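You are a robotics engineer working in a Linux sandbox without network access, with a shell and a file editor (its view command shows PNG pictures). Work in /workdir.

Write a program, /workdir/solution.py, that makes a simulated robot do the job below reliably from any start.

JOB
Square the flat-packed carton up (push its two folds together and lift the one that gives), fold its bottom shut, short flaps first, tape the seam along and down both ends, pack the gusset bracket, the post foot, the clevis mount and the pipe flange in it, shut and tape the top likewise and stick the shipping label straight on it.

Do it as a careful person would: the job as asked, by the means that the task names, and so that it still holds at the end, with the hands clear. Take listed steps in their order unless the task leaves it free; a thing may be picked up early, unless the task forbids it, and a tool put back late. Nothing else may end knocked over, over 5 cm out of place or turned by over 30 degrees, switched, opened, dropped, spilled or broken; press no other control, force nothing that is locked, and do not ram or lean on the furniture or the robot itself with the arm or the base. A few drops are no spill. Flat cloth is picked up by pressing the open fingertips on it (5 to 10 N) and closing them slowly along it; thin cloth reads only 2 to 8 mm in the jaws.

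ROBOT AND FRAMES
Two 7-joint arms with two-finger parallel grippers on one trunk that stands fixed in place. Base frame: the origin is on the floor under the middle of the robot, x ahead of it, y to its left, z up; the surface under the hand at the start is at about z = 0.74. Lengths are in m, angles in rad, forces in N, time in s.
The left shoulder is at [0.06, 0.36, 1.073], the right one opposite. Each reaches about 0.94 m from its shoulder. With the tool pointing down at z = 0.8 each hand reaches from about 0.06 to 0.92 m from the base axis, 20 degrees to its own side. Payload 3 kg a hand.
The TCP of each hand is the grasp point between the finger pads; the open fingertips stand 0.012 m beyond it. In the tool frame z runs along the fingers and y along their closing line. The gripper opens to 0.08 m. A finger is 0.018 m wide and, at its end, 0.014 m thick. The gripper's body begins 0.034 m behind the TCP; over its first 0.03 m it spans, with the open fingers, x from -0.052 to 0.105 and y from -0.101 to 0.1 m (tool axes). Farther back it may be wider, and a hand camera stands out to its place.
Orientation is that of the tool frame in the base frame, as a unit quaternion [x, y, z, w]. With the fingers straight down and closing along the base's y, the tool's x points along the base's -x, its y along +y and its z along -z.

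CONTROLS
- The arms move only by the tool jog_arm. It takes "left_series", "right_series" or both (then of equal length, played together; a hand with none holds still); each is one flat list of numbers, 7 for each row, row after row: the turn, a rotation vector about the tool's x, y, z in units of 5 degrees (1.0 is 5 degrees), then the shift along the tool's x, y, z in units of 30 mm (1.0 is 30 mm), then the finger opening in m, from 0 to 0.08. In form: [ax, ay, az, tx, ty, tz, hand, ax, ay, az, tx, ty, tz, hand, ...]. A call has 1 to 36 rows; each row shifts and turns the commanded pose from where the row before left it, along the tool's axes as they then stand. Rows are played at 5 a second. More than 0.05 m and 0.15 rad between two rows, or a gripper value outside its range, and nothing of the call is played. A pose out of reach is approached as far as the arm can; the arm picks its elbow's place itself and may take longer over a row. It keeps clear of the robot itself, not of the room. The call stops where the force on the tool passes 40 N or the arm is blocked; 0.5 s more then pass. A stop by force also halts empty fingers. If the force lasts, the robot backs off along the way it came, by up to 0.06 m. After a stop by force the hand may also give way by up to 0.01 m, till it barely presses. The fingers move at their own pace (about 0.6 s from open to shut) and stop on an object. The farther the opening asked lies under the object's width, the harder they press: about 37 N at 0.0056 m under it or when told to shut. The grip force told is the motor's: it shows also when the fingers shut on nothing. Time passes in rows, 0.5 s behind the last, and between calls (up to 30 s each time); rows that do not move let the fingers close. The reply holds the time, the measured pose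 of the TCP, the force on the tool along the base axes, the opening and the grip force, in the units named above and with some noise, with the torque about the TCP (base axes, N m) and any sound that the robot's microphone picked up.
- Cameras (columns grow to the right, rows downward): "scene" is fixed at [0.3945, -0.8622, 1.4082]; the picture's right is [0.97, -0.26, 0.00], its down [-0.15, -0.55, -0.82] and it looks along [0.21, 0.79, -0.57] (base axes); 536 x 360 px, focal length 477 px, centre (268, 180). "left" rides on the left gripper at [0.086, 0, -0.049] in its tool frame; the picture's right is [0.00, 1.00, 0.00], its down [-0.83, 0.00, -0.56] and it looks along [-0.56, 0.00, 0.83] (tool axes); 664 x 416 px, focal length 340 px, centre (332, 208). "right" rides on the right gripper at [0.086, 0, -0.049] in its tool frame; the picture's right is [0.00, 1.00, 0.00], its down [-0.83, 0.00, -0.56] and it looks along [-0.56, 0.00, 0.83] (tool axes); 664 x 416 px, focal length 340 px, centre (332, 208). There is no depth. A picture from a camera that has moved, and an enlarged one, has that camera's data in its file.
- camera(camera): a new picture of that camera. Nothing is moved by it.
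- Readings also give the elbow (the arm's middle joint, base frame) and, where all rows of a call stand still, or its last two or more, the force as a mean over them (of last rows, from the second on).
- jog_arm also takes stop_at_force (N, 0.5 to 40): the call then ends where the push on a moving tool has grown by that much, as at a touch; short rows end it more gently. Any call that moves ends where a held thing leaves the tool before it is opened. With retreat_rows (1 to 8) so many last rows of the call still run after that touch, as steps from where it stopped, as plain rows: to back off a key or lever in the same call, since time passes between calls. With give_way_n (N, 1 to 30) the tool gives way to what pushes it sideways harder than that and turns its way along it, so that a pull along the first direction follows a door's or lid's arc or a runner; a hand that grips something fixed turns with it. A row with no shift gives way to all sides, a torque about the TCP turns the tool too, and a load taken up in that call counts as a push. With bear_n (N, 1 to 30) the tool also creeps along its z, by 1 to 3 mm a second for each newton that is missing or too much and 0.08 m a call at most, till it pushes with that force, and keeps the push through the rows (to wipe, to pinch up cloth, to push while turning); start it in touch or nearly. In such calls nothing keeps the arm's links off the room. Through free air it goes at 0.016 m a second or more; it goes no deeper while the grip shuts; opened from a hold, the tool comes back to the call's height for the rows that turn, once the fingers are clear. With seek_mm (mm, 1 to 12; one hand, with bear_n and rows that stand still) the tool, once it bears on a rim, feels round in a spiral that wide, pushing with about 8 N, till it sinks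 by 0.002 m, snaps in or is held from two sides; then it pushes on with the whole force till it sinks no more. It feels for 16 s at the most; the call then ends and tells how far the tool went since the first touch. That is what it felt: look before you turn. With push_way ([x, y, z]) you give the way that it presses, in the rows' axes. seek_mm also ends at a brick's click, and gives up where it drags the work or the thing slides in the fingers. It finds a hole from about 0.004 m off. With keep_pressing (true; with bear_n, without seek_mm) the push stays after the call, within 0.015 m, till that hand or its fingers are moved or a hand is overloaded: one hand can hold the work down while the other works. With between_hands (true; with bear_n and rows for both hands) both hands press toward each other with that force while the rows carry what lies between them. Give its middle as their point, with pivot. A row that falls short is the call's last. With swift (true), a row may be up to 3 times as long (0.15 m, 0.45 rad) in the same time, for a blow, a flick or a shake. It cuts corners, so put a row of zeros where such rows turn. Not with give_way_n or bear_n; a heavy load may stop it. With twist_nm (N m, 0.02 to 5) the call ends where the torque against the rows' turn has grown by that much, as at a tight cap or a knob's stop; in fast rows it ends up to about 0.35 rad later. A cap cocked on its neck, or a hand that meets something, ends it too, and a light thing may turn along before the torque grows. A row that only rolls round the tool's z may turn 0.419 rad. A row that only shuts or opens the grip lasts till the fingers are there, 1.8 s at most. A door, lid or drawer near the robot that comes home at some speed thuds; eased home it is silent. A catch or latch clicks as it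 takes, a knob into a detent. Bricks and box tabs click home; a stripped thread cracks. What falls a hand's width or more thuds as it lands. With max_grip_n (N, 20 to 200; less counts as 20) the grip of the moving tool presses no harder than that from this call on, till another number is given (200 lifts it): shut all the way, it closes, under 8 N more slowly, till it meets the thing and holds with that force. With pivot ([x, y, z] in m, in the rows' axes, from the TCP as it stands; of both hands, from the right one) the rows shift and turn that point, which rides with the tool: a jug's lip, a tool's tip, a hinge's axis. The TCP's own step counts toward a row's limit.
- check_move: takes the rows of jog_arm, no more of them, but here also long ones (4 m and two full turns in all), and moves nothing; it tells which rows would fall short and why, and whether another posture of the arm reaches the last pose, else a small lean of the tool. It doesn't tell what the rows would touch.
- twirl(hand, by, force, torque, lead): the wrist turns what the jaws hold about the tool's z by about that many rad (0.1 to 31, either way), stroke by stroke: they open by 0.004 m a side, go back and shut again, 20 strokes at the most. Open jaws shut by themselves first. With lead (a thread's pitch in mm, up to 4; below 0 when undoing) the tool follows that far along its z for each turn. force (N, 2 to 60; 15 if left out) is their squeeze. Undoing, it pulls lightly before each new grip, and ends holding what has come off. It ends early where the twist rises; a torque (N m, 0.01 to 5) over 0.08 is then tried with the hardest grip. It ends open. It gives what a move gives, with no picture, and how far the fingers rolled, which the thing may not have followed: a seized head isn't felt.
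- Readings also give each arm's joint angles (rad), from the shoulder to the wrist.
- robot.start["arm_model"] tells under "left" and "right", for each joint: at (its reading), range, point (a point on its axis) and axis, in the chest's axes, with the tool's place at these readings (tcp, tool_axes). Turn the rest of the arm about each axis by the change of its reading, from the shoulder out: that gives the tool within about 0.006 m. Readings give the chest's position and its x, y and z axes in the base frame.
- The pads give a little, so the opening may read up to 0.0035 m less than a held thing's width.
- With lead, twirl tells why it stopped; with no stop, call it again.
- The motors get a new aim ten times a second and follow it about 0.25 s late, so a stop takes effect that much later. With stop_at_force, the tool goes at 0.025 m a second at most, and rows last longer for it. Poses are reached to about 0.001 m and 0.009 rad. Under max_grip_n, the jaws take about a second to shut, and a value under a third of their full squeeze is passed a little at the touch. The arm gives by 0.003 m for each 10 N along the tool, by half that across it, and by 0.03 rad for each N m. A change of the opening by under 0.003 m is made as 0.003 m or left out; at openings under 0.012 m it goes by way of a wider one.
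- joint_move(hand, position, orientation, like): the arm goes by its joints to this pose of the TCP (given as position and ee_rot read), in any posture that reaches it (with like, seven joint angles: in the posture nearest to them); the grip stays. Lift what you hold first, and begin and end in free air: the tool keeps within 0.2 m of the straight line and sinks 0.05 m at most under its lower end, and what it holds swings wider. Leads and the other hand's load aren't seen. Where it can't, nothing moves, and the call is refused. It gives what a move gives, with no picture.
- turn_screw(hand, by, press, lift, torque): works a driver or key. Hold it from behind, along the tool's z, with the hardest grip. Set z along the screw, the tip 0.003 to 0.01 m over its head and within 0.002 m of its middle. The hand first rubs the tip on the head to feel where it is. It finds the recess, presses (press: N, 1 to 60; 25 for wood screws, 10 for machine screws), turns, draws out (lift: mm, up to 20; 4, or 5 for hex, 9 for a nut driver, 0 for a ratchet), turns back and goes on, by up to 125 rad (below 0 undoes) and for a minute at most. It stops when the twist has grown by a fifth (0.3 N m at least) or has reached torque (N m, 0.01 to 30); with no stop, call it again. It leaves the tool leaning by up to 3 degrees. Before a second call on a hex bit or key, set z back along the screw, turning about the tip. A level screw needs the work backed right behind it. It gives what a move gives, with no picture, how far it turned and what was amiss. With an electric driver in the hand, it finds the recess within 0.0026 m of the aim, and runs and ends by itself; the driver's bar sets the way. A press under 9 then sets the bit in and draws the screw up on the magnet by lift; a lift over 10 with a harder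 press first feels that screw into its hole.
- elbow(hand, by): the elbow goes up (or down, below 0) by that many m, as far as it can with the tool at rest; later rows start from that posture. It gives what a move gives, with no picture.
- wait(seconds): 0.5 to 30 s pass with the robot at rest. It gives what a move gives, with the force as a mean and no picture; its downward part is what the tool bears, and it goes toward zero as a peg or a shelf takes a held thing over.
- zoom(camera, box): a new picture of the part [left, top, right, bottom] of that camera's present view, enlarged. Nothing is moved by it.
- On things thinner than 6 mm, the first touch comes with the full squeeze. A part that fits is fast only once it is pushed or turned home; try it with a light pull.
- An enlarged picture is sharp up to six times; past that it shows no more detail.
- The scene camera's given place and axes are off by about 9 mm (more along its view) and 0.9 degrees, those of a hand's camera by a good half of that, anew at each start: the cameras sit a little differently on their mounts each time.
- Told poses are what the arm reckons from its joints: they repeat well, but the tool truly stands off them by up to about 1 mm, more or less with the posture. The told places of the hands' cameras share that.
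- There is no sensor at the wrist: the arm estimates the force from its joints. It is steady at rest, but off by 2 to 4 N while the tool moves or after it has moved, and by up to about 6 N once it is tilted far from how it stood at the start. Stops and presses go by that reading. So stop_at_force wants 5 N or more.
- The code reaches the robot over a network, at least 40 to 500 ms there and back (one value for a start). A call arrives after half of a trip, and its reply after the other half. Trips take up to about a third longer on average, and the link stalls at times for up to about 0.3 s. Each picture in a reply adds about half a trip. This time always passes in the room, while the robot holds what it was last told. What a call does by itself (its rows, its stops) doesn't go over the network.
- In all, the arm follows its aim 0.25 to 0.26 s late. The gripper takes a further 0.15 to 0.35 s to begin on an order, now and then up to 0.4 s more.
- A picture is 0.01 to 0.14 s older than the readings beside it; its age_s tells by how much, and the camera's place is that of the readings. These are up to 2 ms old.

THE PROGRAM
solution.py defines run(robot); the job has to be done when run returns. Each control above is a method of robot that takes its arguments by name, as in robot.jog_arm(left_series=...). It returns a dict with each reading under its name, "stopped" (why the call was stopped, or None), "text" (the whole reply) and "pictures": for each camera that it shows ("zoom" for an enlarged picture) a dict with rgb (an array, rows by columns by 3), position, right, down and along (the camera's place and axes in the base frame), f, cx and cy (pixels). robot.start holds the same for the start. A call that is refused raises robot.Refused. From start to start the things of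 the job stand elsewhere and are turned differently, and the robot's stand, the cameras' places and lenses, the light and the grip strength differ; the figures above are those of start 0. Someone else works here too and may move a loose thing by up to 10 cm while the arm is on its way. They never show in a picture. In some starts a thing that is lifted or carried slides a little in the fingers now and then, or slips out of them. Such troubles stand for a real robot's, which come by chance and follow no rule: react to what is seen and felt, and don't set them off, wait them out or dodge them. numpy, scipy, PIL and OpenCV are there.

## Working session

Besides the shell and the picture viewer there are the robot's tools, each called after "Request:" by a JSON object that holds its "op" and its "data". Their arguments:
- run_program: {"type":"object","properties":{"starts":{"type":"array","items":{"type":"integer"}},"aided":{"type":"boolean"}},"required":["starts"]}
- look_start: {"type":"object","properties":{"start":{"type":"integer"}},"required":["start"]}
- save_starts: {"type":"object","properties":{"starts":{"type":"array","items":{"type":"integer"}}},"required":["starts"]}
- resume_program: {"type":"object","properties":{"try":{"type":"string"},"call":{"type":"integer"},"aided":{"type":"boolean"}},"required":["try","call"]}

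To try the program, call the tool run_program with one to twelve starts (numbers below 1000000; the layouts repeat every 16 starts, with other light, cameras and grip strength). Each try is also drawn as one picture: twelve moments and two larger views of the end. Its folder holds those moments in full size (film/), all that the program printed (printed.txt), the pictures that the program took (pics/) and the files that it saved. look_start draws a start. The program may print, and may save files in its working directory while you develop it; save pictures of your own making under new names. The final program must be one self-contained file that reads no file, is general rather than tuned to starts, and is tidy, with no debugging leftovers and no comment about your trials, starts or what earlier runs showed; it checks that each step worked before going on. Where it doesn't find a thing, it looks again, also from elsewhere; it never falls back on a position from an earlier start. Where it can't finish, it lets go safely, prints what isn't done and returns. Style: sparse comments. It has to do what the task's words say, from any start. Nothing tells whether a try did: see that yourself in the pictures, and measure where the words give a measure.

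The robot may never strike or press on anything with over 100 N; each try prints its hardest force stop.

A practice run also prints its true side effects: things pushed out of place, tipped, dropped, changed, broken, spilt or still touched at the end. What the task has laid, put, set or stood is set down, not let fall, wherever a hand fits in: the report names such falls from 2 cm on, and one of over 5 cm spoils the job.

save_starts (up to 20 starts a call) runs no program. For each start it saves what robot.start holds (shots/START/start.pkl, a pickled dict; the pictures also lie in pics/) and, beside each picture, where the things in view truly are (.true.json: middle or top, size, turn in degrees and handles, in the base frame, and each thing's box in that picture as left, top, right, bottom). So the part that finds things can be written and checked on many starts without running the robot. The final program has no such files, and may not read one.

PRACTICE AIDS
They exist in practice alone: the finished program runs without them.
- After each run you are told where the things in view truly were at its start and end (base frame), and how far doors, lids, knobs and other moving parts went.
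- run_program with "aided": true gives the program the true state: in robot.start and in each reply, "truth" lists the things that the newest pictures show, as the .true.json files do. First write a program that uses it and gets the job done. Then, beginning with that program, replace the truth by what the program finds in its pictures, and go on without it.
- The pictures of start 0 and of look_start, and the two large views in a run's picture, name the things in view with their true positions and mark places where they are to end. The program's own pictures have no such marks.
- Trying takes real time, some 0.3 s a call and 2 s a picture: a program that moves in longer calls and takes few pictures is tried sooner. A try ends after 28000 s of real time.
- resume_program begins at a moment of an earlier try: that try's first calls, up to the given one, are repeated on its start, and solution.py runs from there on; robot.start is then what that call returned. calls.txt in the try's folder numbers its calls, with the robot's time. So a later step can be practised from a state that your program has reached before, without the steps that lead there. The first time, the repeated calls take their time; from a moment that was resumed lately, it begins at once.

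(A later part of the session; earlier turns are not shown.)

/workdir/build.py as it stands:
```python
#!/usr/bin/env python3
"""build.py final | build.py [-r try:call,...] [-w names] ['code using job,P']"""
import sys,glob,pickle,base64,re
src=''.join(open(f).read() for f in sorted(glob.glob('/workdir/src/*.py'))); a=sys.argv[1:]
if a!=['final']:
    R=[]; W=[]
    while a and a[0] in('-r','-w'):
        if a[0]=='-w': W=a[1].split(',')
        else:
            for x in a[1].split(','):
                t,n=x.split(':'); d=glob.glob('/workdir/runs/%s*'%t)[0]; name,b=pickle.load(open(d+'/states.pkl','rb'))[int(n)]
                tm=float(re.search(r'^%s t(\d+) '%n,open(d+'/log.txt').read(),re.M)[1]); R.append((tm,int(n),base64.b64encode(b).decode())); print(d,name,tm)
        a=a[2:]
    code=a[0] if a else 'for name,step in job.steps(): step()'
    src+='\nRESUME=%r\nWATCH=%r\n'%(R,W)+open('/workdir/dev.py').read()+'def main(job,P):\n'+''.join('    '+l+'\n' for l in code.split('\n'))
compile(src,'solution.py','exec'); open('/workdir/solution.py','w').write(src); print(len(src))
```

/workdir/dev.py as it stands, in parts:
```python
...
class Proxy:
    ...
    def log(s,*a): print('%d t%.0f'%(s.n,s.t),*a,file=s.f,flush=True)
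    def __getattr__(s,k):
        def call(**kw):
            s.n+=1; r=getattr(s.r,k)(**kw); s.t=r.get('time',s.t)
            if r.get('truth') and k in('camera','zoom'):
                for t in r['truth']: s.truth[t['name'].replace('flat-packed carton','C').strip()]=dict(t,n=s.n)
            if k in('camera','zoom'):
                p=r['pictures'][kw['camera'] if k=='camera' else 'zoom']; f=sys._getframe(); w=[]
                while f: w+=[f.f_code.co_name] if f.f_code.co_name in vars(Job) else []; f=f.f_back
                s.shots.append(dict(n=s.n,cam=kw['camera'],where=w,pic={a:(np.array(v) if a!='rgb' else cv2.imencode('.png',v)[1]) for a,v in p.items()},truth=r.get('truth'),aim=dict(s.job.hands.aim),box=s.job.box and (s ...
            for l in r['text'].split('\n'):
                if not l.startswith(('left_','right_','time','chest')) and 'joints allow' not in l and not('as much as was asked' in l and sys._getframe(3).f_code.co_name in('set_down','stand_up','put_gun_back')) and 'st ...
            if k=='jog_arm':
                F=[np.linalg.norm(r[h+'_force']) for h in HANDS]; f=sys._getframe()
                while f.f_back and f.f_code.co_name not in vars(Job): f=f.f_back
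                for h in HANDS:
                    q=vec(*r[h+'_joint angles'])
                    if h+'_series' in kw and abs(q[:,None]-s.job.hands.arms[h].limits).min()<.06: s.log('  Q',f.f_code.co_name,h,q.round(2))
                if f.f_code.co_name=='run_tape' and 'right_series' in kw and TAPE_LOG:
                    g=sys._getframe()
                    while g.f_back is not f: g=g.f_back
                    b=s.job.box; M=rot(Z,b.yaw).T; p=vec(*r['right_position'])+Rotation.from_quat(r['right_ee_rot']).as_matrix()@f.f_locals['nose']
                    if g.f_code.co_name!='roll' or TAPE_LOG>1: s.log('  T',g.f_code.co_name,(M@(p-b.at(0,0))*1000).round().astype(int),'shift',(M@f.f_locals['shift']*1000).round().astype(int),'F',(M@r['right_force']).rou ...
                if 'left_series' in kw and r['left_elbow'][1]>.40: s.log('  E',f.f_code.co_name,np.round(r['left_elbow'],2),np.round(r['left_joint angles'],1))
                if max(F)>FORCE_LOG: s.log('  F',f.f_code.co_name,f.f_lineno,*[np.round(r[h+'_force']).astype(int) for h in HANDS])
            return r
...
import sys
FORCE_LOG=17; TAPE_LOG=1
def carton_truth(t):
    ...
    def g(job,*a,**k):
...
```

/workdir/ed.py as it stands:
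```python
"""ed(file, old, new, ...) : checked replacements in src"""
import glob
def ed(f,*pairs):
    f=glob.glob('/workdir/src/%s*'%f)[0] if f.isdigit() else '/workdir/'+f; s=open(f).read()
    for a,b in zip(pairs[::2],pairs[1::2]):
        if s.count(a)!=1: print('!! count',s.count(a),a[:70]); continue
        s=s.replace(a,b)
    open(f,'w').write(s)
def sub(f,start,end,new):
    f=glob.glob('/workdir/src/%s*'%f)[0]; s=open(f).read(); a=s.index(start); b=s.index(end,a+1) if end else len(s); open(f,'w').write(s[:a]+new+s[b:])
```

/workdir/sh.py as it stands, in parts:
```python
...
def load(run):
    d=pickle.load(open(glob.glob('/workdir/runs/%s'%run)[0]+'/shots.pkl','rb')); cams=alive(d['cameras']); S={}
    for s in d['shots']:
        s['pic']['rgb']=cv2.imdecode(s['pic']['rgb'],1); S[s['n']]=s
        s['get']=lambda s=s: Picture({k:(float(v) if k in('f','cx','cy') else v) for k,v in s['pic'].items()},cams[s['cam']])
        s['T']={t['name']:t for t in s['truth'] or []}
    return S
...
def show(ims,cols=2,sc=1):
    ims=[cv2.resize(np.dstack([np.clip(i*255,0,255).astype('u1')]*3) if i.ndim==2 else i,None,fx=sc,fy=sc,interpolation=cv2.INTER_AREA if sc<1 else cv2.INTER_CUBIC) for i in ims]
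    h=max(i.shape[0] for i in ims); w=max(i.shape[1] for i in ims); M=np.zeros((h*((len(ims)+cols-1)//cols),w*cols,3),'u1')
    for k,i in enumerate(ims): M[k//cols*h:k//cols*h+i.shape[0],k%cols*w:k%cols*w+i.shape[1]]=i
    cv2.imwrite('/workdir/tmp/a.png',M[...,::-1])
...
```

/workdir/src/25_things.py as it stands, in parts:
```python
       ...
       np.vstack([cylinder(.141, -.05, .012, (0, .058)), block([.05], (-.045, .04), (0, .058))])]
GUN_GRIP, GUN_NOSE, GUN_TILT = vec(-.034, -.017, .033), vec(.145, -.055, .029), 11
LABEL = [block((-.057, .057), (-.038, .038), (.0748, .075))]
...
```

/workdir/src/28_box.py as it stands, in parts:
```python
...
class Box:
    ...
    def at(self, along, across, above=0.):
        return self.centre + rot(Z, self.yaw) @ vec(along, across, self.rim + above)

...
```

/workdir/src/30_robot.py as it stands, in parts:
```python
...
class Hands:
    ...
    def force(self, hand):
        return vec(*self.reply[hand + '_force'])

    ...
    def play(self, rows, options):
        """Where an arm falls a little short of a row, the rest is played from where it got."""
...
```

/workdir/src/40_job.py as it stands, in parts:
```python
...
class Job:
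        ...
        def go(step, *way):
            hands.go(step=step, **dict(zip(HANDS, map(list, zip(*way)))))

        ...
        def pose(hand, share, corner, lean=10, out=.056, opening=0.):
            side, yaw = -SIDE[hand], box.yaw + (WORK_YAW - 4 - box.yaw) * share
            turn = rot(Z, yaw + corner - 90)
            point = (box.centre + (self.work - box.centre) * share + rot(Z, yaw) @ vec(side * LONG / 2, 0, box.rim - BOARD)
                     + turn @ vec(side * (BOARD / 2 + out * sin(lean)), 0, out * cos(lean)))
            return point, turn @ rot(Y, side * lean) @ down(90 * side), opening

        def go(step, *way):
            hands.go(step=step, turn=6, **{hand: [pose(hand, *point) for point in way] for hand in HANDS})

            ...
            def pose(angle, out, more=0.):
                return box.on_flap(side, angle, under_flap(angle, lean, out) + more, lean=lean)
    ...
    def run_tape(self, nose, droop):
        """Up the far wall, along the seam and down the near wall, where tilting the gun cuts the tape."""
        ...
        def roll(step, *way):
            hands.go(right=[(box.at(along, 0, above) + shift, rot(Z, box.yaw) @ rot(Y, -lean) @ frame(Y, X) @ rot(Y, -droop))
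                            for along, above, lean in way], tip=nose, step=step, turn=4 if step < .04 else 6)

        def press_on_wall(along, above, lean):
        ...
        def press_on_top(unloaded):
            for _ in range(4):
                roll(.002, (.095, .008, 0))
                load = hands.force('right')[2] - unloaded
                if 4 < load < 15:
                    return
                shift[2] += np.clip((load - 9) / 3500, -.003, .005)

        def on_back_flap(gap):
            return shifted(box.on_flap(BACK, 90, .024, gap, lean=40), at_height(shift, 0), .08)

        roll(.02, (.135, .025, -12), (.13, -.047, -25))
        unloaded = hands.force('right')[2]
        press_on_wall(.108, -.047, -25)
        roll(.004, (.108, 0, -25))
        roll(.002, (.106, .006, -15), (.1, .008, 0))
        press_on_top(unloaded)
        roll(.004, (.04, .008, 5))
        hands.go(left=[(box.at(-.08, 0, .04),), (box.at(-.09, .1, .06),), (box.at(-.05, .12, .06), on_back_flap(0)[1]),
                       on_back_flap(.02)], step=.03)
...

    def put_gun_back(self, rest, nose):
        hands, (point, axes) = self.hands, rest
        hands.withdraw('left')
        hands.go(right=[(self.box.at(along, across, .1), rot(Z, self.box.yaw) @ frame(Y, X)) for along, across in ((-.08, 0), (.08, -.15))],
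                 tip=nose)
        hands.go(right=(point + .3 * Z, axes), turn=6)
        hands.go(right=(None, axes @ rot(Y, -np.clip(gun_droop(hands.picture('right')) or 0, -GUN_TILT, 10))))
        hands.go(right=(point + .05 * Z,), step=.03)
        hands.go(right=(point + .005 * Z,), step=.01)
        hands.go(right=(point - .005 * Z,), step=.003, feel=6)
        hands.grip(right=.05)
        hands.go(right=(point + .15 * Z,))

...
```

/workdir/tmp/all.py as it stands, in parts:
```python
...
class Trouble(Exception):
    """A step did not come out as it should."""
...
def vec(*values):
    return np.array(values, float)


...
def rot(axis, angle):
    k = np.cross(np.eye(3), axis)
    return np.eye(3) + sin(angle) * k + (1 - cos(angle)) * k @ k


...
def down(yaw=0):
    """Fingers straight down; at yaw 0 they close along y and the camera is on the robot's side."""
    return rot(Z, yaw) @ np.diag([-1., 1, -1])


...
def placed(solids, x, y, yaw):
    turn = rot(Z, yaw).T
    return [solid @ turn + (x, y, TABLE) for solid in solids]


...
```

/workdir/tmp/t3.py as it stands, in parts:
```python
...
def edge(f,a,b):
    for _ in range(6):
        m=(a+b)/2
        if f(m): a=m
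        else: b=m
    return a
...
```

View /workdir/runs/058_start15/film.png

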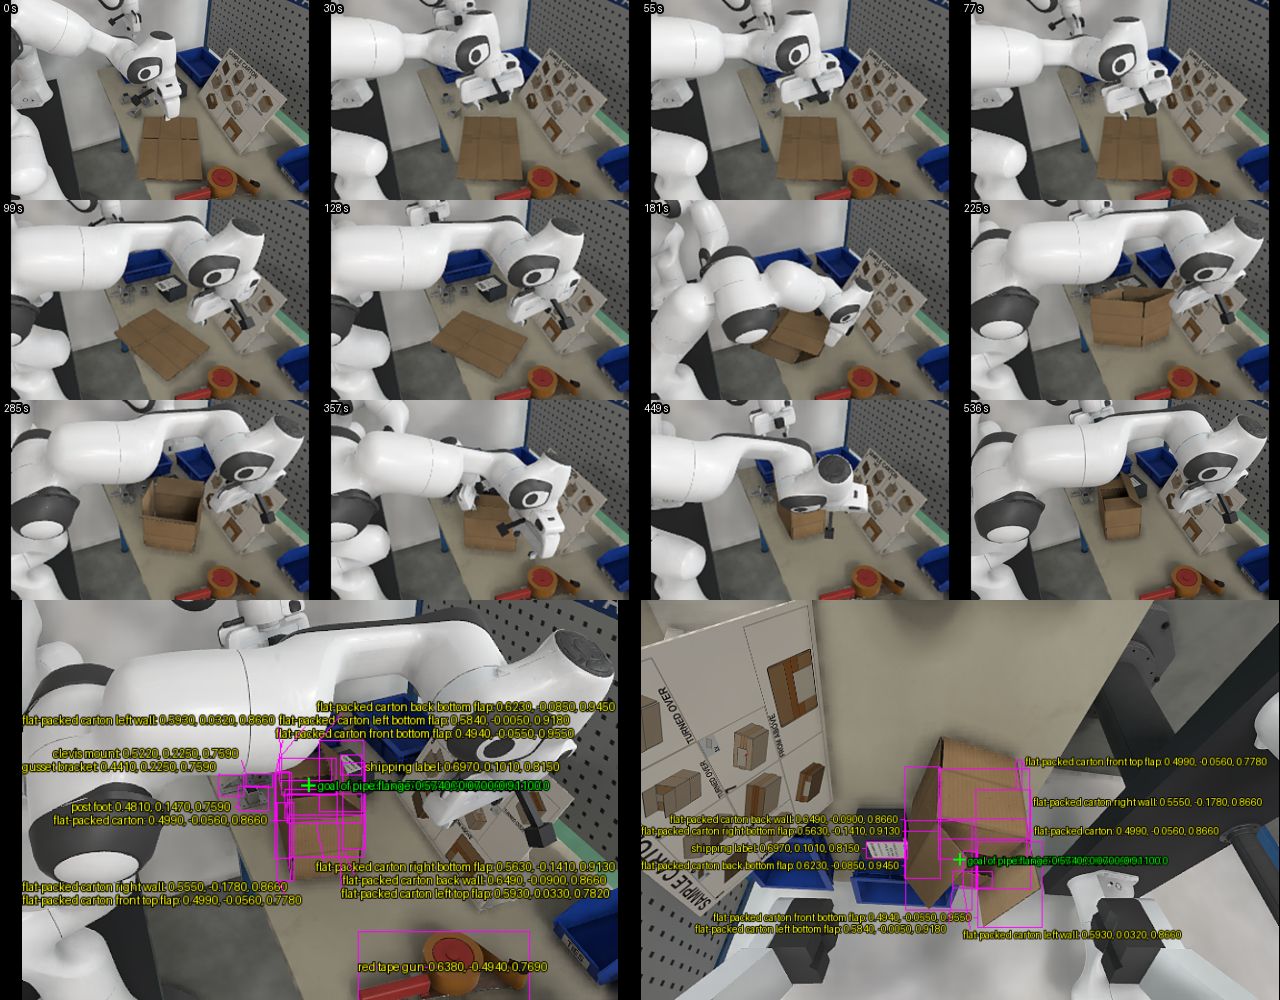

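```bash
cd /workdir && cat > tmp/v.py <<'E'
exec(open('/workdir/sh.py').read())
S=load('058_start15'); L=[n for n in S if 195<=n<=248]
for n in L:
    s=S[n]; t=s['T'].get('red tape gun'); p,R,_=s['aim']['right']
    print(n,s['cam'],s['where'][0],t and ((R.T@(vec(*t['centre'])-p)*1000).round(),t['yaw'],t.get('tilt')))
show([S[n]['pic']['rgb'] for n in L if S[n]['cam']=='right'][2:],2,.8)
E
python3 tmp/v.py; sed -n '/run_tape/,/put_gun_back/p' runs/058_start14/log.txt | head -16 | cut -c1-120
```

```text
199 right side_view None
200 left shut_and_tape None
203 right seek None
207 right take_gun (array([-54.,  18.,  95.]), -7.0, 0)
211 right shut_and_tape (array([-34.,  18.,  -3.]), -7.0, 0)
214 right raise_gun (array([-37.,  18.,   4.]), 135.0, 90)
234 right put_gun_back (array([-41.,  19.,  25.]), -7.0, 23)
244 right side_view None
247 left side_view None
248 right side_views None
218 t404 run_tape
220 t410   > heard: rip
220 t410   T press_on_wall [114   0 -49] shift [0 0 0] F [ 2 -4 -4] [-3  0 10]
221 t412   > heard: rip
222 t415   > heard: rip
223 t416   T press_on_top [94  0 10] shift [0 0 0] F [-2 -2  0] [0 0 8]
224 t417   T press_on_top [94  0 10] shift [ 0  0 -1] F [-2 -3  3] [0 0 8]
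225 t420   > heard: rip, rip
228 t433   > heard: rip, rip, rip, rip
230 t439   > heard: rip
230 t439   T press_on_wall [-117    0  -20] shift [ 0  0 -1] F [-12  -3  -4] [ 2 -1  8]
231 t442   > heard: rip
232 t444   > heard: snap
236 t449 put_gun_back
437 t839 run_tape
439 t844   > heard: rip
```

View /workdir/tmp/a.png

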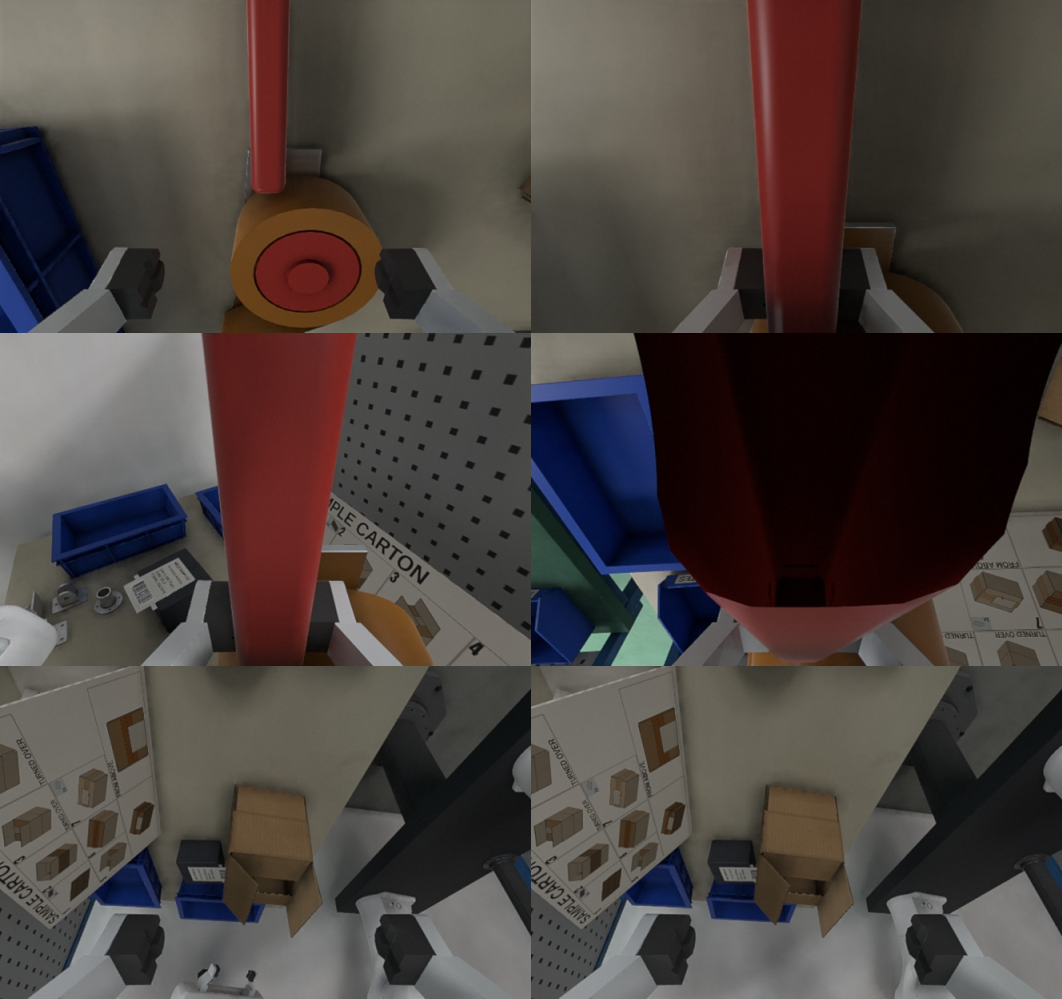

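```bash
cd /workdir && cat > tmp/c1.py <<'E'
h=job.hands; play=h.play
def spy(rows,options):
    r=play(rows,options); keep=h.reply; P.n-=0; pic=P.r.camera(camera='right'); T={t['name']:t for t in pic['truth']}; pic2=P.r.camera(camera='scene'); T.update({t['name']:t for t in pic2['truth']})
    p,R=h.pose('right'); g=T.get('red tape gun'); c=T.get('flat-packed carton'); M=rot(Z,job.box.yaw).T
    P.log('SPY',list(rows)[0],(M@(p+R@NOSE-job.box.at(0,0))*1000).round(),g and (R.T@(vec(*g['centre'])-p)*1000).round(),c and (c['centre'],c['yaw']),(M@h.force('right')).round(),(R.T@vec(*keep['right_moment'])).round(2))
    return r
h.play=spy
rest=placed([GUN_GRIP],*job.gun)[0],down(job.gun[2]); NOSE=nose=GUN_NOSE*(-1,1,-1)-GUN_GRIP*(-1,1,-1); globals()['NOSE']=NOSE
job.run_tape(nose,-.5)
E
./build.py -r 058_start15:214 "$(cat tmp/c1.py)"
```

```text
/workdir/runs/058_start15 run_tape 375.0
86575
```

Request:
{"op": "resume_program", "data": {"try": "058_start15", "call": 214, "aided": true}}

```text
start 15: the program ran to its end; ended at 375 s after 0 calls; force stops 0; side effects: ship carton back bottom is still touched; ship carton front bottom is still touched; ship gun is still touched; picture: runs/059_start15/film.png
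truly, at the start (base frame, m): flat-packed carton middle [0.596, -0.159, 0.742], turned -114.0 degrees; gusset bracket middle [0.486, 0.034, 0.759], turned 119.0 degrees; flat-packed carton inside top [0.556, -0.141, 0.818], turned -114.0 degrees; post foot middle [0.481, 0.147, 0.759], turned 0.0 degrees; clevis mount middle [0.57, 0.084, 0.759], turned -72.0 degrees; pipe flange middle [0.592, 0.173, 0.758], turned 0.0 degrees; shipping label middle [0.697, 0.101, 0.815], turned -81.0 degrees; flat-packed carton back wall middle [0.534, -0.296, 0.751], turned to 178.0 degrees (shut 90.0, open 0.0); flat-packed carton back bottom flap middle [0.453, -0.259, 0.751], turned to 0.0 degrees (shut 90.0, open 0.0); flat-packed carton right wall middle [0.522, -0.323, 0.744], turned to 2.0 degrees (shut 90.0, open 0.0); flat-packed carton right bottom flap middle [0.445, -0.288, 0.744], turned to -0.0 degrees (shut 90.0, open 0.0); flat-packed carton back top flap middle [0.615, -0.333, 0.751], turned to 0.0 degrees (shut 90.0, open 0.0); small crate middle [0.66, 0.38, 0.777], turned 1.0 degrees; flat-packed carton right top flap middle [0.599, -0.358, 0.744], turned to -0.0 degrees (shut 90.0, open 0.0); flat-packed carton front bottom flap middle [0.516, -0.122, 0.742], turned to 0.0 degrees (shut 90.0, open 0.0); flat-packed carton left wall middle [0.609, -0.132, 0.748], turned to 2.0 degrees (shut 90.0, open 0.0)
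truly, at the end (base frame, m): flat-packed carton middle [0.554, -0.25, 0.866], turned -31.0 degrees; gusset bracket middle [0.441, 0.225, 0.759], turned 180.0 degrees; post foot middle [0.481, 0.147, 0.759], turned 0.0 degrees; clevis mount middle [0.522, 0.225, 0.759], turned 0.0 degrees; pipe flange middle [0.592, 0.173, 0.758], turned 0.0 degrees; shipping label middle [0.697, 0.101, 0.815], turned -81.0 degrees; red tape gun middle [0.737, -0.268, 1.129], turned 135.0 degrees; flat-packed carton left wall middle [0.505, -0.131, 0.866], turned to 87.4 degrees (shut 90.0, open 0.0); flat-packed carton front bottom flap middle [0.574, -0.217, 0.917], turned to 90.0 degrees (shut 90.0, open 0.0); flat-packed carton back bottom flap middle [0.619, -0.154, 0.917], turned to 90.0 degrees (shut 90.0, open 0.0); flat-packed carton right bottom flap middle [0.656, -0.219, 0.913], turned to 89.7 degrees (shut 90.0, open 0.0); flat-packed carton left top flap middle [0.504, -0.13, 0.781], turned to -1.1 degrees (shut 90.0, open 0.0); flat-packed carton front top flap middle [0.555, -0.249, 0.778], turned to 1.7 degrees (shut 90.0, open 0.0); flat-packed carton right wall middle [0.688, -0.24, 0.866], turned to 87.4 degrees (shut 90.0, open 0.0); flat-packed carton right top flap middle [0.688, -0.24, 0.782], turned to 0.8 degrees (shut 90.0, open 0.0); label feeder middle [0.722, 0.105, 0.777], turned -81.0 degrees
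truly, parts that move: flat-packed carton back wall turns from 90 (shut) to 0 (open) degrees: 178 at the start, 45 to 178 on the way, 92.6 at the end; flat-packed carton back bottom flap turns from 90 (shut) to 0 (open) degrees: 0 at the start, -107.2 to 90 on the way, 90 at the end; flat-packed carton right wall turns from 90 (shut) to 0 (open) degrees: 2 at the start, 2 to 135 on the way, 87.4 at the end; flat-packed carton right bottom flap turns from 90 (shut) to 0 (open) degrees: -0 at the start, -9.7 to 121.9 on the way, 89.7 at the end; flat-packed carton back top flap turns from 90 (shut) to 0 (open) degrees: 0 at the start, -0.2 to 2.1 on the way, 0.1 at the end; flat-packed carton right top flap turns from 90 (shut) to 0 (open) degrees: -0 at the start, -0 to 0.8 on the way, 0.8 at the end; flat-packed carton front bottom flap turns from 90 (shut) to 0 (open) degrees: 0 at the start, -107.8 to 90 on the way, 90 at the end; flat-packed carton left wall turns from 90 (shut) to 0 (open) degrees: 2 at the start, 2 to 135 on the way, 87.4 at the end
Traceback (most recent call last):
  File "solution.py", line 1550, in run
    try: main(job,P); P.log('DONE')
         ~~~~^^^^^^^
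  File "solution.py", line 1564, in main
    job.run_tape(nose,-.5)
    ~~~~~~~~~~~~^^^^^^^^^^
  File "solution.py", line 1518, in g
    P.states[P.n]=name,zlib.compress(pickle.dumps(plain(job))); h.robot=r; h.reply=reply
                                     ~~~~~~~~~~~~^^^^^^^^^^^^
AttributeError: Can't get local object 'main.<locals>.spy'
```

```bash
cd /workdir && python3 - <<'E'
from ed import *
ed('dev.py',"            if k=='jog_arm':\n","""            if k=='jog_arm' and SPY:
                T={t['name']:t for c in SPY for t in s.r.camera(camera=c)['truth']}; b=s.job.box; M=rot(Z,b.yaw).T; p=vec(*r['right_position']); R=Rotation.from_quat(r['right_ee_rot']).as_matrix(); g=T.get('red tape gun'); c=T.get('flat-packed carton')
                s.log('SPY','L' if 'left_series' in kw else 'R',(M@(p+R@vec(-.179,-.038,0)-b.at(0,0))*1000).round(),g and (R.T@(vec(*g['centre'])-p)*1000).round(),c and (c['centre'],c['yaw']),(M@r['right_force']).round(),(R.T@r['right_moment']).round(2))
            if k=='jog_arm':
""","FORCE_LOG=17;","SPY=[]; FORCE_LOG=17;")
E
./build.py -r 058_start15:214 "SPY.extend(['right','scene'])
job.run_tape((GUN_NOSE-GUN_GRIP)*(-1,1,-1),-.5)"
```

```text
/workdir/runs/058_start15 run_tape 375.0
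86432
```

Request:
{"op": "resume_program", "data": {"try": "058_start15", "call": 214, "aided": true}}

```text
start 15: the program ran to its end; ended at 418 s after 51 calls; force stops 0; side effects: ship gun is still touched; picture: runs/060_start15/film.png
truly, at the start (base frame, m): flat-packed carton middle [0.596, -0.159, 0.742], turned -114.0 degrees; gusset bracket middle [0.486, 0.034, 0.759], turned 119.0 degrees; flat-packed carton inside top [0.556, -0.141, 0.818], turned -114.0 degrees; post foot middle [0.481, 0.147, 0.759], turned 0.0 degrees; clevis mount middle [0.57, 0.084, 0.759], turned -72.0 degrees; pipe flange middle [0.592, 0.173, 0.758], turned 0.0 degrees; shipping label middle [0.697, 0.101, 0.815], turned -81.0 degrees; flat-packed carton back wall middle [0.534, -0.296, 0.751], turned to 178.0 degrees (shut 90.0, open 0.0); flat-packed carton back bottom flap middle [0.453, -0.259, 0.751], turned to 0.0 degrees (shut 90.0, open 0.0); flat-packed carton right wall middle [0.522, -0.323, 0.744], turned to 2.0 degrees (shut 90.0, open 0.0); flat-packed carton right bottom flap middle [0.445, -0.288, 0.744], turned to -0.0 degrees (shut 90.0, open 0.0); flat-packed carton back top flap middle [0.615, -0.333, 0.751], turned to 0.0 degrees (shut 90.0, open 0.0); small crate middle [0.66, 0.38, 0.777], turned 1.0 degrees; flat-packed carton right top flap middle [0.599, -0.358, 0.744], turned to -0.0 degrees (shut 90.0, open 0.0); flat-packed carton front bottom flap middle [0.516, -0.122, 0.742], turned to 0.0 degrees (shut 90.0, open 0.0); flat-packed carton left wall middle [0.609, -0.132, 0.748], turned to 2.0 degrees (shut 90.0, open 0.0)
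truly, at the end (base frame, m): flat-packed carton middle [0.439, -0.102, 0.866], turned -49.0 degrees; shipping label middle [0.697, 0.101, 0.815], turned -81.0 degrees; red tape gun middle [0.46, -0.42, 1.055], turned -28.0 degrees; flat-packed carton back bottom flap middle [0.539, -0.023, 0.945], turned to 43.5 degrees (shut 90.0, open 0.0); flat-packed carton back wall middle [0.559, -0.006, 0.866], turned to 92.5 degrees (shut 90.0, open 0.0); flat-packed carton right bottom flap middle [0.545, -0.105, 0.914], turned to 88.5 degrees (shut 90.0, open 0.0); flat-packed carton left bottom flap middle [0.453, -0.003, 0.917], turned to 83.8 degrees (shut 90.0, open 0.0); flat-packed carton front bottom flap middle [0.435, -0.105, 0.955], turned to -6.8 degrees (shut 90.0, open 0.0); flat-packed carton right wall middle [0.569, -0.134, 0.866], turned to 87.5 degrees (shut 90.0, open 0.0); flat-packed carton left wall middle [0.429, 0.027, 0.866], turned to 87.5 degrees (shut 90.0, open 0.0); label feeder middle [0.722, 0.105, 0.777], turned -81.0 degrees; flat-packed carton right top flap middle [0.569, -0.134, 0.782], turned to 0.7 degrees (shut 90.0, open 0.0); flat-packed carton left top flap middle [0.429, 0.028, 0.782], turned to -1.1 degrees (shut 90.0, open 0.0); flat-packed carton front top flap middle [0.439, -0.101, 0.778], turned to 1.2 degrees (shut 90.0, open 0.0); leaflet middle [0.92, -0.185, 0.873], turned -94.0 degrees
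truly, parts that move: flat-packed carton back wall turns from 90 (shut) to 0 (open) degrees: 178 at the start, 91.3 to 178 on the way, 92.5 at the end; flat-packed carton back bottom flap turns from 90 (shut) to 0 (open) degrees: 0 at the start, 0 to 90.3 on the way, 43.5 at the end; flat-packed carton right wall turns from 90 (shut) to 0 (open) degrees: 2 at the start, 2 to 88.7 on the way, 87.5 at the end; flat-packed carton right bottom flap turns from 90 (shut) to 0 (open) degrees: -0 at the start, -0 to 100.4 on the way, 88.5 at the end; flat-packed carton back top flap turns from 90 (shut) to 0 (open) degrees: 0 at the start, 0 to 0.2 on the way, 0.1 at the end; flat-packed carton right top flap turns from 90 (shut) to 0 (open) degrees: -0 at the start, -0 to 0.7 on the way, 0.7 at the end; flat-packed carton front bottom flap turns from 90 (shut) to 0 (open) degrees: 0 at the start, -51.2 to 90.2 on the way, -6.8 at the end; flat-packed carton left wall turns from 90 (shut) to 0 (open) degrees: 2 at the start, 2 to 88.7 on the way, 87.5 at the end
Stopped the roller does not meet the wall
```

```bash
cd /workdir && grep -E "SPY|heard|!!" runs/060*/log.txt | cut -c1-150
```

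```text
215 t377 SPY R [131.  -2. -47.] [-36.  18.   3.] ([0.554, -0.25, 0.866], -31.0) [ 3. -1. -7.] [ 0.32 -0.03  0.04]
216 t379 SPY R [114.  -3. -50.] [-36.  19.   4.] ([0.554, -0.25, 0.866], -31.0) [ 8. -0. -7.] [ 0.3  -0.06 -0.49]
217 t382 SPY R [112.  -3.  -3.] [-35.  20.   3.] ([0.554, -0.25, 0.866], -31.0) [  7.  -1. -10.] [ 0.34  0.25 -0.51]
218 t385   > heard: rip
218 t385 SPY R [103.  -4.   8.] [-35.  20.   4.] ([0.554, -0.249, 0.866], -31.0) [10. -1. -6.] [ 0.59  0.25 -0.57]
219 t386 SPY R [99. -4.  7.] [-35.  21.   3.] ([0.554, -0.249, 0.866], -31.0) [10. -1. -5.] [ 0.46  0.08 -0.54]
220 t387 SPY R [99. -3.  6.] [-35.  20.   4.] ([0.554, -0.249, 0.866], -31.0) [ 9. -1. -0.] [ 0.41  0.01 -0.55]
221 t390 SPY R [47. -4.  7.] [-32.  30.   4.] ([0.554, -0.249, 0.866], -31.0) [ 9. -1. -2.] [ 0.22  0.29 -0.85]
222 t395   > heard: rip, rip
222 t395 SPY L [41. -5.  5.] [-44.  18.   2.] ([0.522, -0.113, 0.866], -72.0) [ 4. -2. -6.] [ 0.41 -0.05  0.06]
223 t397 SPY L [41. -4.  5.] [-45.  17.   1.] ([0.513, -0.119, 0.866], -69.0) [ 4. -1. -7.] [ 0.34 -0.04  0.1 ]
224 t403 SPY R [-92.  -4.   6.] [-37.  38.  -6.] ([0.496, -0.088, 0.866], -79.0) [10. -3. -4.] [ 0.3   0.19 -0.79]
225 t408 SPY R [-118.   -4.  -14.] [-49.  26.   8.] ([0.497, -0.08, 0.866], -81.0) [ 1. -1.  2.] [ 0.35  0.2  -0.31]
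226 t409 SPY R [-112.   -2.  -17.] [-49.  26.   8.] ([0.496, -0.08, 0.866], -81.0) [ 3.  0. -2.] [ 0.1   0.29 -0.24]
227 t411 SPY R [-104.   -2.  -16.] [-49.  25.   8.] ([0.496, -0.08, 0.866], -81.0) [ 2. -1. -1.] [ 0.22  0.28 -0.33]
228 t412 SPY R [-96.  -2. -16.] [-49.  26.   8.] ([0.496, -0.08, 0.866], -81.0) [ 1.  1. -2.] [ 0.03  0.22 -0.32]
229 t413 SPY R [-89.  -2. -16.] [-50.  26.   9.] ([0.496, -0.08, 0.866], -81.0) [ 1.  1. -3.] [-0.07  0.35 -0.3 ]
230 t414 SPY R [-80.  -1. -16.] [-49.  26.   8.] ([0.496, -0.08, 0.866], -81.0) [ 1.  1. -1.] [ 0.1   0.55 -0.41]
230 t414 !! run_tape the roller does not meet the wall
231 t418   > heard: snap
231 t418 SPY L [  83. -283.   24.] [-53.  17.  10.] ([0.439, -0.102, 0.866], -49.0) [ 2.  1. -6.] [ 0.16 -0.02  0.33]
```

```bash
cd /workdir
cat > tmp/e.py <<'E'
import sys; sys.path.insert(0,'/workdir')
from ed import *
ed('25',"vec(.145, -.055, .029), 11","vec(.141, -.05, .029), 11")
ed('40',"roll(.002, (.095, .008, 0))","roll(.002, (.098, .011, -15))")
sub('40',"        roll(.02, (.135, .025, -12)","    def put_gun_back","""        roll(.02, (.14, .028, -12), (.136, -.045, -25))
        unloaded = hands.force('right')[2]
        press_on_wall(.114, -.045, -25)
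        roll(.004, (.114, .005, -25))
        roll(.002, (.111, .012, -15), (.104, .012, -10))
        press_on_top(unloaded)
        roll(.004, (.08, .011, -20), (.045, .011, -20))
        hands.go(left=[(box.at(-.08, 0, .04),), (box.at(-.09, .1, .06),), (box.at(-.05, .12, .06), on_back_flap(0)[1]),
                       on_back_flap(.02)], step=.03)
        hands.go(left=on_back_flap(-.002), step=.004)
        roll(.006, (-.097, .011, -20))
        roll(.003, (-.1, .015, 0), (-.104, .017, 40), (-.112, .018, 56), (-.125, .015, 58), (-.13, .006, 58),
             (-.127, -.006, 58), (-.12, -.008, 58))
        press_on_wall(-.114, -.01, 58)
        roll(.004, (-.114, -.047, 58))
        roll(.003, (-.115, -.047, 53), (-.1155, -.047, 47), (-.117, -.047, 40))
        roll(.008, (-.149, -.042, 40))
        hands.go(left=on_back_flap(.1), step=.02)
        roll(.03, (-.17, .06, 25))

""")
ed('dev.py',"vec(-.179,-.038,0)","vec(-.175,-.033,0)")
E
python3 tmp/e.py
./build.py -r 058_start15:214 "SPY.extend(['right','scene'])
nose=(GUN_NOSE-GUN_GRIP)*(-1,1,-1)
job.run_tape(nose,-.5); SPY.clear(); job.put_gun_back((placed([GUN_GRIP],*job.gun)[0],down(job.gun[2])),nose); job.look_at_box(job.box)"
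```

```text
/workdir/runs/058_start15 run_tape 375.0
86641
```

Request:
{"op": "resume_program", "data": {"try": "058_start15", "call": 214, "aided": true}}

```text
start 15: the program ran to its end; ended at 424 s after 59 calls; force stops 0; side effects: ship gun is still touched; picture: runs/061_start15/film.png
truly, at the start (base frame, m): flat-packed carton middle [0.596, -0.159, 0.742], turned -114.0 degrees; gusset bracket middle [0.486, 0.034, 0.759], turned 119.0 degrees; flat-packed carton inside top [0.556, -0.141, 0.818], turned -114.0 degrees; post foot middle [0.481, 0.147, 0.759], turned 0.0 degrees; clevis mount middle [0.57, 0.084, 0.759], turned -72.0 degrees; pipe flange middle [0.592, 0.173, 0.758], turned 0.0 degrees; shipping label middle [0.697, 0.101, 0.815], turned -81.0 degrees; flat-packed carton back wall middle [0.534, -0.296, 0.751], turned to 178.0 degrees (shut 90.0, open 0.0); flat-packed carton back bottom flap middle [0.453, -0.259, 0.751], turned to 0.0 degrees (shut 90.0, open 0.0); flat-packed carton right wall middle [0.522, -0.323, 0.744], turned to 2.0 degrees (shut 90.0, open 0.0); flat-packed carton right bottom flap middle [0.445, -0.288, 0.744], turned to -0.0 degrees (shut 90.0, open 0.0); flat-packed carton back top flap middle [0.615, -0.333, 0.751], turned to 0.0 degrees (shut 90.0, open 0.0); small crate middle [0.66, 0.38, 0.777], turned 1.0 degrees; flat-packed carton right top flap middle [0.599, -0.358, 0.744], turned to -0.0 degrees (shut 90.0, open 0.0); flat-packed carton front bottom flap middle [0.516, -0.122, 0.742], turned to 0.0 degrees (shut 90.0, open 0.0); flat-packed carton left wall middle [0.609, -0.132, 0.748], turned to 2.0 degrees (shut 90.0, open 0.0)
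truly, at the end (base frame, m): flat-packed carton middle [0.817, -0.17, 0.054], turned -172.0 degrees; gusset bracket middle [0.441, 0.225, 0.759], turned 180.0 degrees; post foot middle [0.481, 0.147, 0.759], turned 0.0 degrees; clevis mount middle [0.522, 0.225, 0.759], turned 0.0 degrees; pipe flange middle [0.592, 0.173, 0.758], turned 0.0 degrees; shipping label middle [0.697, 0.101, 0.815], turned -81.0 degrees; red tape gun middle [0.444, -0.377, 1.058], turned -29.0 degrees; label feeder middle [0.722, 0.105, 0.777], turned -81.0 degrees; leaflet middle [0.92, -0.185, 0.873], turned -94.0 degrees
truly, parts that move: flat-packed carton back wall turns from 90 (shut) to 0 (open) degrees: 178 at the start, 92.6 to 178 on the way, 92.6 at the end; flat-packed carton back bottom flap turns from 90 (shut) to 0 (open) degrees: 0 at the start, 0 to 90 on the way, 90 at the end; flat-packed carton right wall turns from 90 (shut) to 0 (open) degrees: 2 at the start, 2 to 87.4 on the way, 87.4 at the end; flat-packed carton right bottom flap turns from 90 (shut) to 0 (open) degrees: -0 at the start, -0 to 89.7 on the way, 89.7 at the end; flat-packed carton back top flap turns from 90 (shut) to 0 (open) degrees: 0 at the start, 0 to 0 on the way, 0 at the end; flat-packed carton right top flap turns from 90 (shut) to 0 (open) degrees: -0 at the start, -0 to 0.7 on the way, 0.7 at the end; flat-packed carton front bottom flap turns from 90 (shut) to 0 (open) degrees: 0 at the start, 0 to 90 on the way, 90 at the end; flat-packed carton left wall turns from 90 (shut) to 0 (open) degrees: 2 at the start, 2 to 87.4 on the way, 87.4 at the end
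Stopped the roller does not meet the wall
 53, in _answer
Refused: it found no way there; nothing moved

During handling of the above exception, another exception occurred:

Traceback (most recent call last):
  File "solution.py", line 1556, in run
    job.hands.withdraw()
    ~~~~~~~~~~~~~~~~~~^^
  File "solution.py", line 686, in withdraw
    self.swing(hand, self.beside(hand, self.aim[hand][0], room), self.aim[hand][1])
    ~~~~~~~~~~^^^^^^^^^^^^^^^^^^^^^^^^^^^^^^^^^^^^^^^^^^^^^^^^^^^^^^^^^^^^^^^^^^^^^
  File "solution.py", line 667, in swing
    raise Trouble(f'the {hand} arm cannot get there ({refusal})')
<run_path>.Trouble: the right arm cannot get there (it found no way there; nothing moved)
```

```bash
cd /workdir && grep -E "SPY|heard|!!|look_at" runs/061*/log.txt | cut -c1-150
```

```text
215 t377 SPY R [137.  -2. -46.] [-36.  19.   3.] ([0.554, -0.25, 0.866], -31.0) [ 3. -1. -7.] [ 0.31 -0.08  0.06]
216 t379 SPY R [119.  -3. -48.] [-35.  19.   4.] ([0.554, -0.25, 0.866], -31.0) [ 8. -1. -7.] [ 0.35  0.03 -0.46]
217 t382 SPY R [117.  -4.   3.] [-35.  20.   4.] ([0.554, -0.249, 0.867], -31.0) [  6.  -1. -10.] [ 0.35  0.23 -0.48]
218 t385   > heard: rip
218 t385 SPY R [107.  -4.  12.] [-35.  20.   3.] ([0.554, -0.249, 0.866], -31.0) [11. -1. -4.] [ 0.62  0.17 -0.42]
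219 t386   > heard: rip
219 t386 SPY R [102.  -4.  10.] [-35.  22.   3.] ([0.554, -0.249, 0.866], -31.0) [ 8. -1. -5.] [ 0.3  0.  -0.6]
220 t387 SPY R [102.  -4.   7.] [-34.  23.   3.] ([0.554, -0.249, 0.866], -31.0) [ 7. -1. -6.] [ 0.2  -0.09 -0.51]
221 t388 SPY R [102.  -4.   5.] [-34.  22.   4.] ([0.554, -0.249, 0.866], -31.0) [ 6. -1. -6.] [ 0.1   0.09 -0.52]
222 t389 SPY R [102.  -4.   3.] [-34.  23.   4.] ([0.554, -0.249, 0.866], -31.0) [ 6. -1. -6.] [ 0.2  -0.04 -0.53]
223 t393   > heard: rip
223 t393 SPY R [54. -5. -2.] [-31.  32.   5.] ([0.555, -0.248, 0.866], -30.0) [12. -2. -8.] [ 0.42 -0.1  -1.26]
224 t398   > heard: snap
224 t398 SPY L [44. -3.  3.] [-48.  18.   4.] ([0.376, -0.142, 0.866], -33.0) [ 3. -1. -7.] [ 0.26 -0.19  0.09]
225 t400 SPY L [44. -3.  3.] [-48.  18.   4.] ([0.376, -0.142, 0.866], -33.0) [ 3. -1. -7.] [ 0.26 -0.15  0.09]
226 t405 SPY R [-98.  -3.   3.] [-48.  18.   4.] ([0.329, -0.142, 0.847], -35.0) [ 4. -0. -8.] [0.45 0.01 0.24]
227 t413   > heard: thud, thud
227 t413 SPY R [-122.   -3.  -17.] [-47.  18.   5.] ([0.817, -0.17, 0.054], -172.0) [ 1.  0. -7.] [0.13 0.07 0.41]
228 t414 SPY R [-116.   -4.  -18.] [-48.  18.   4.] ([0.817, -0.17, 0.054], -172.0) [ 2. -0. -8.] [0.03 0.31 0.48]
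229 t415 SPY R [-111.   -3.  -18.] [-47.  17.   4.] ([0.817, -0.17, 0.054], -172.0) [ 2. -1. -8.] [0.06 0.19 0.34]
230 t416 SPY R [-106.   -3.  -18.] [-48.  17.   5.] ([0.817, -0.17, 0.054], -172.0) [ 2. -1. -8.] [0.04 0.22 0.21]
231 t418 SPY R [-101.   -4.  -18.] [-48.  17.   5.] ([0.817, -0.17, 0.054], -172.0) [ 2. -1. -6.] [0.17 0.16 0.29]
232 t419 SPY R [-96.  -4. -18.] [-48.  17.   4.] ([0.817, -0.17, 0.054], -172.0) [ 1. -1. -7.] [-0.01 -0.03  0.28]
232 t419 !! run_tape the roller does not meet the wall
233 t423 SPY L [  54. -251.   32.] [-46.  17.   5.] ([0.817, -0.17, 0.054], -172.0) [ 3.  1. -8.] [0.11 0.18 0.36]
```

```bash
cd /workdir
cat > tmp/e.py <<'E'
import sys; sys.path.insert(0,'/workdir')
from ed import *
ed('40',"roll(.002, (.098, .011, -15))","roll(.002, (.082, .012, 8))",
"""                shift[2] += np.clip((load - 9) / 3500, -.003, .005)
""","""                shift[2] += np.clip((load - 9) / 3500, -.003, .004)
            raise Trouble('the roller does not meet the top')
""","""            for _ in range(4):
                roll(.002, (.082""","""            for _ in range(6):
                roll(.002, (.082""")
sub('40',"        roll(.004, (.114, .005, -25))","        hands.go(left=[(box.at(-.08","""        roll(.004, (.114, .022, -25), (.103, .024, -12), (.09, .02, 3))
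        press_on_top(unloaded)
        roll(.004, (.045, .012, 8))
""")
sub('40',"        roll(.006, (-.097, .011, -20))","        press_on_wall(-.114","""        roll(.006, (-.096, .013, 15))
        roll(.003, (-.109, .017, 25), (-.123, .015, 40), (-.129, .006, 52), (-.127, -.006, 56), (-.12, -.008, 58))
""")
E
python3 tmp/e.py
./build.py -r 058_start15:214 "SPY.extend(['right','scene'])
nose=(GUN_NOSE-GUN_GRIP)*(-1,1,-1)
job.run_tape(nose,-.5); SPY.clear(); job.put_gun_back((placed([GUN_GRIP],*job.gun)[0],down(job.gun[2])),nose); job.look_at_box(job.box); h=job.hands; b=job.box
h.view('right',b.at(.3,-.05,.1),b.at(.1,0,-.02),150); h.withdraw(); h.view('left',b.at(-.26,.05,.12),b.at(-.1,0,-.02),-30)"
```

```text
/workdir/runs/058_start15 run_tape 375.0
86761
```

Request:
{"op": "resume_program", "data": {"try": "058_start15", "call": 214, "aided": true}}

```text
start 15: the program ran to its end; ended at 430 s after 56 calls; force stops 0; side effects: ship gun is still touched; picture: runs/062_start15/film.png
truly, at the start (base frame, m): flat-packed carton middle [0.596, -0.159, 0.742], turned -114.0 degrees; gusset bracket middle [0.486, 0.034, 0.759], turned 119.0 degrees; flat-packed carton inside top [0.556, -0.141, 0.818], turned -114.0 degrees; post foot middle [0.481, 0.147, 0.759], turned 0.0 degrees; clevis mount middle [0.57, 0.084, 0.759], turned -72.0 degrees; pipe flange middle [0.592, 0.173, 0.758], turned 0.0 degrees; shipping label middle [0.697, 0.101, 0.815], turned -81.0 degrees; flat-packed carton back wall middle [0.534, -0.296, 0.751], turned to 178.0 degrees (shut 90.0, open 0.0); flat-packed carton back bottom flap middle [0.453, -0.259, 0.751], turned to 0.0 degrees (shut 90.0, open 0.0); flat-packed carton right wall middle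 [0.522, -0.323, 0.744], turned to 2.0 degrees (shut 90.0, open 0.0); flat-packed carton right bottom flap middle [0.445, -0.288, 0.744], turned to -0.0 degrees (shut 90.0, open 0.0); flat-packed carton back top flap middle [0.615, -0.333, 0.751], turned to 0.0 degrees (shut 90.0, open 0.0); small crate middle [0.66, 0.38, 0.777], turned 1.0 degrees; flat-packed carton right top flap middle [0.599, -0.358, 0.744], turned to -0.0 degrees (shut 90.0, open 0.0); flat-packed carton front bottom flap middle [0.516, -0.122, 0.742], turned to 0.0 degrees (shut 90.0, open 0.0); flat-packed carton left wall middle [0.609, -0.132, 0.748], turned to 2.0 degrees (shut 90.0, open 0.0)
truly, at the end (base frame, m): flat-packed carton middle [0.616, -0.238, 0.866], turned -17.0 degrees; gusset bracket middle [0.441, 0.225, 0.759], turned 180.0 degrees; flat-packed carton inside top [0.639, -0.165, 0.911], turned -17.0 degrees; post foot middle [0.481, 0.147, 0.759], turned 0.0 degrees; clevis mount middle [0.522, 0.225, 0.759], turned 0.0 degrees; pipe flange middle [0.592, 0.173, 0.758], turned 0.0 degrees; shipping label middle [0.697, 0.101, 0.815], turned -81.0 degrees; red tape gun middle [0.43, -0.42, 1.062], turned -34.0 degrees; flat-packed carton back bottom flap middle [0.657, -0.13, 0.917], turned to 90.2 degrees (shut 90.0, open 0.0); flat-packed carton back wall middle [0.668, -0.094, 0.866], turned to 92.6 degrees (shut 90.0, open 0.0); flat-packed carton left bottom flap middle [0.576, -0.147, 0.913], turned to 89.9 degrees (shut 90.0, open 0.0); flat-packed carton left wall middle [0.54, -0.134, 0.866], turned to 87.4 degrees (shut 90.0, open 0.0); flat-packed carton front bottom flap middle [0.628, -0.202, 0.917], turned to 90.2 degrees (shut 90.0, open 0.0); flat-packed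 carton right bottom flap middle [0.708, -0.185, 0.913], turned to 89.9 degrees (shut 90.0, open 0.0); label feeder middle [0.722, 0.105, 0.777], turned -81.0 degrees; flat-packed carton right wall middle [0.744, -0.197, 0.866], turned to 87.4 degrees (shut 90.0, open 0.0)
truly, parts that move: flat-packed carton back wall turns from 90 (shut) to 0 (open) degrees: 178 at the start, 92.6 to 178 on the way, 92.6 at the end; flat-packed carton back bottom flap turns from 90 (shut) to 0 (open) degrees: 0 at the start, 0 to 90.3 on the way, 90.2 at the end; flat-packed carton right wall turns from 90 (shut) to 0 (open) degrees: 2 at the start, 2 to 87.4 on the way, 87.4 at the end; flat-packed carton right bottom flap turns from 90 (shut) to 0 (open) degrees: -0 at the start, -0 to 90 on the way, 89.9 at the end; flat-packed carton back top flap turns from 90 (shut) to 0 (open) degrees: 0 at the start, 0 to 0 on the way, 0 at the end; flat-packed carton right top flap turns from 90 (shut) to 0 (open) degrees: -0 at the start, -0 to 0.7 on the way, 0.7 at the end; flat-packed carton front bottom flap turns from 90 (shut) to 0 (open) degrees: 0 at the start, 0 to 90.3 on the way, 90.2 at the end; flat-packed carton left wall turns from 90 (shut) to 0 (open) degrees: 2 at the start, 2 to 87.4 on the way, 87.4 at the end
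Stopped the roller does not meet the wall
```

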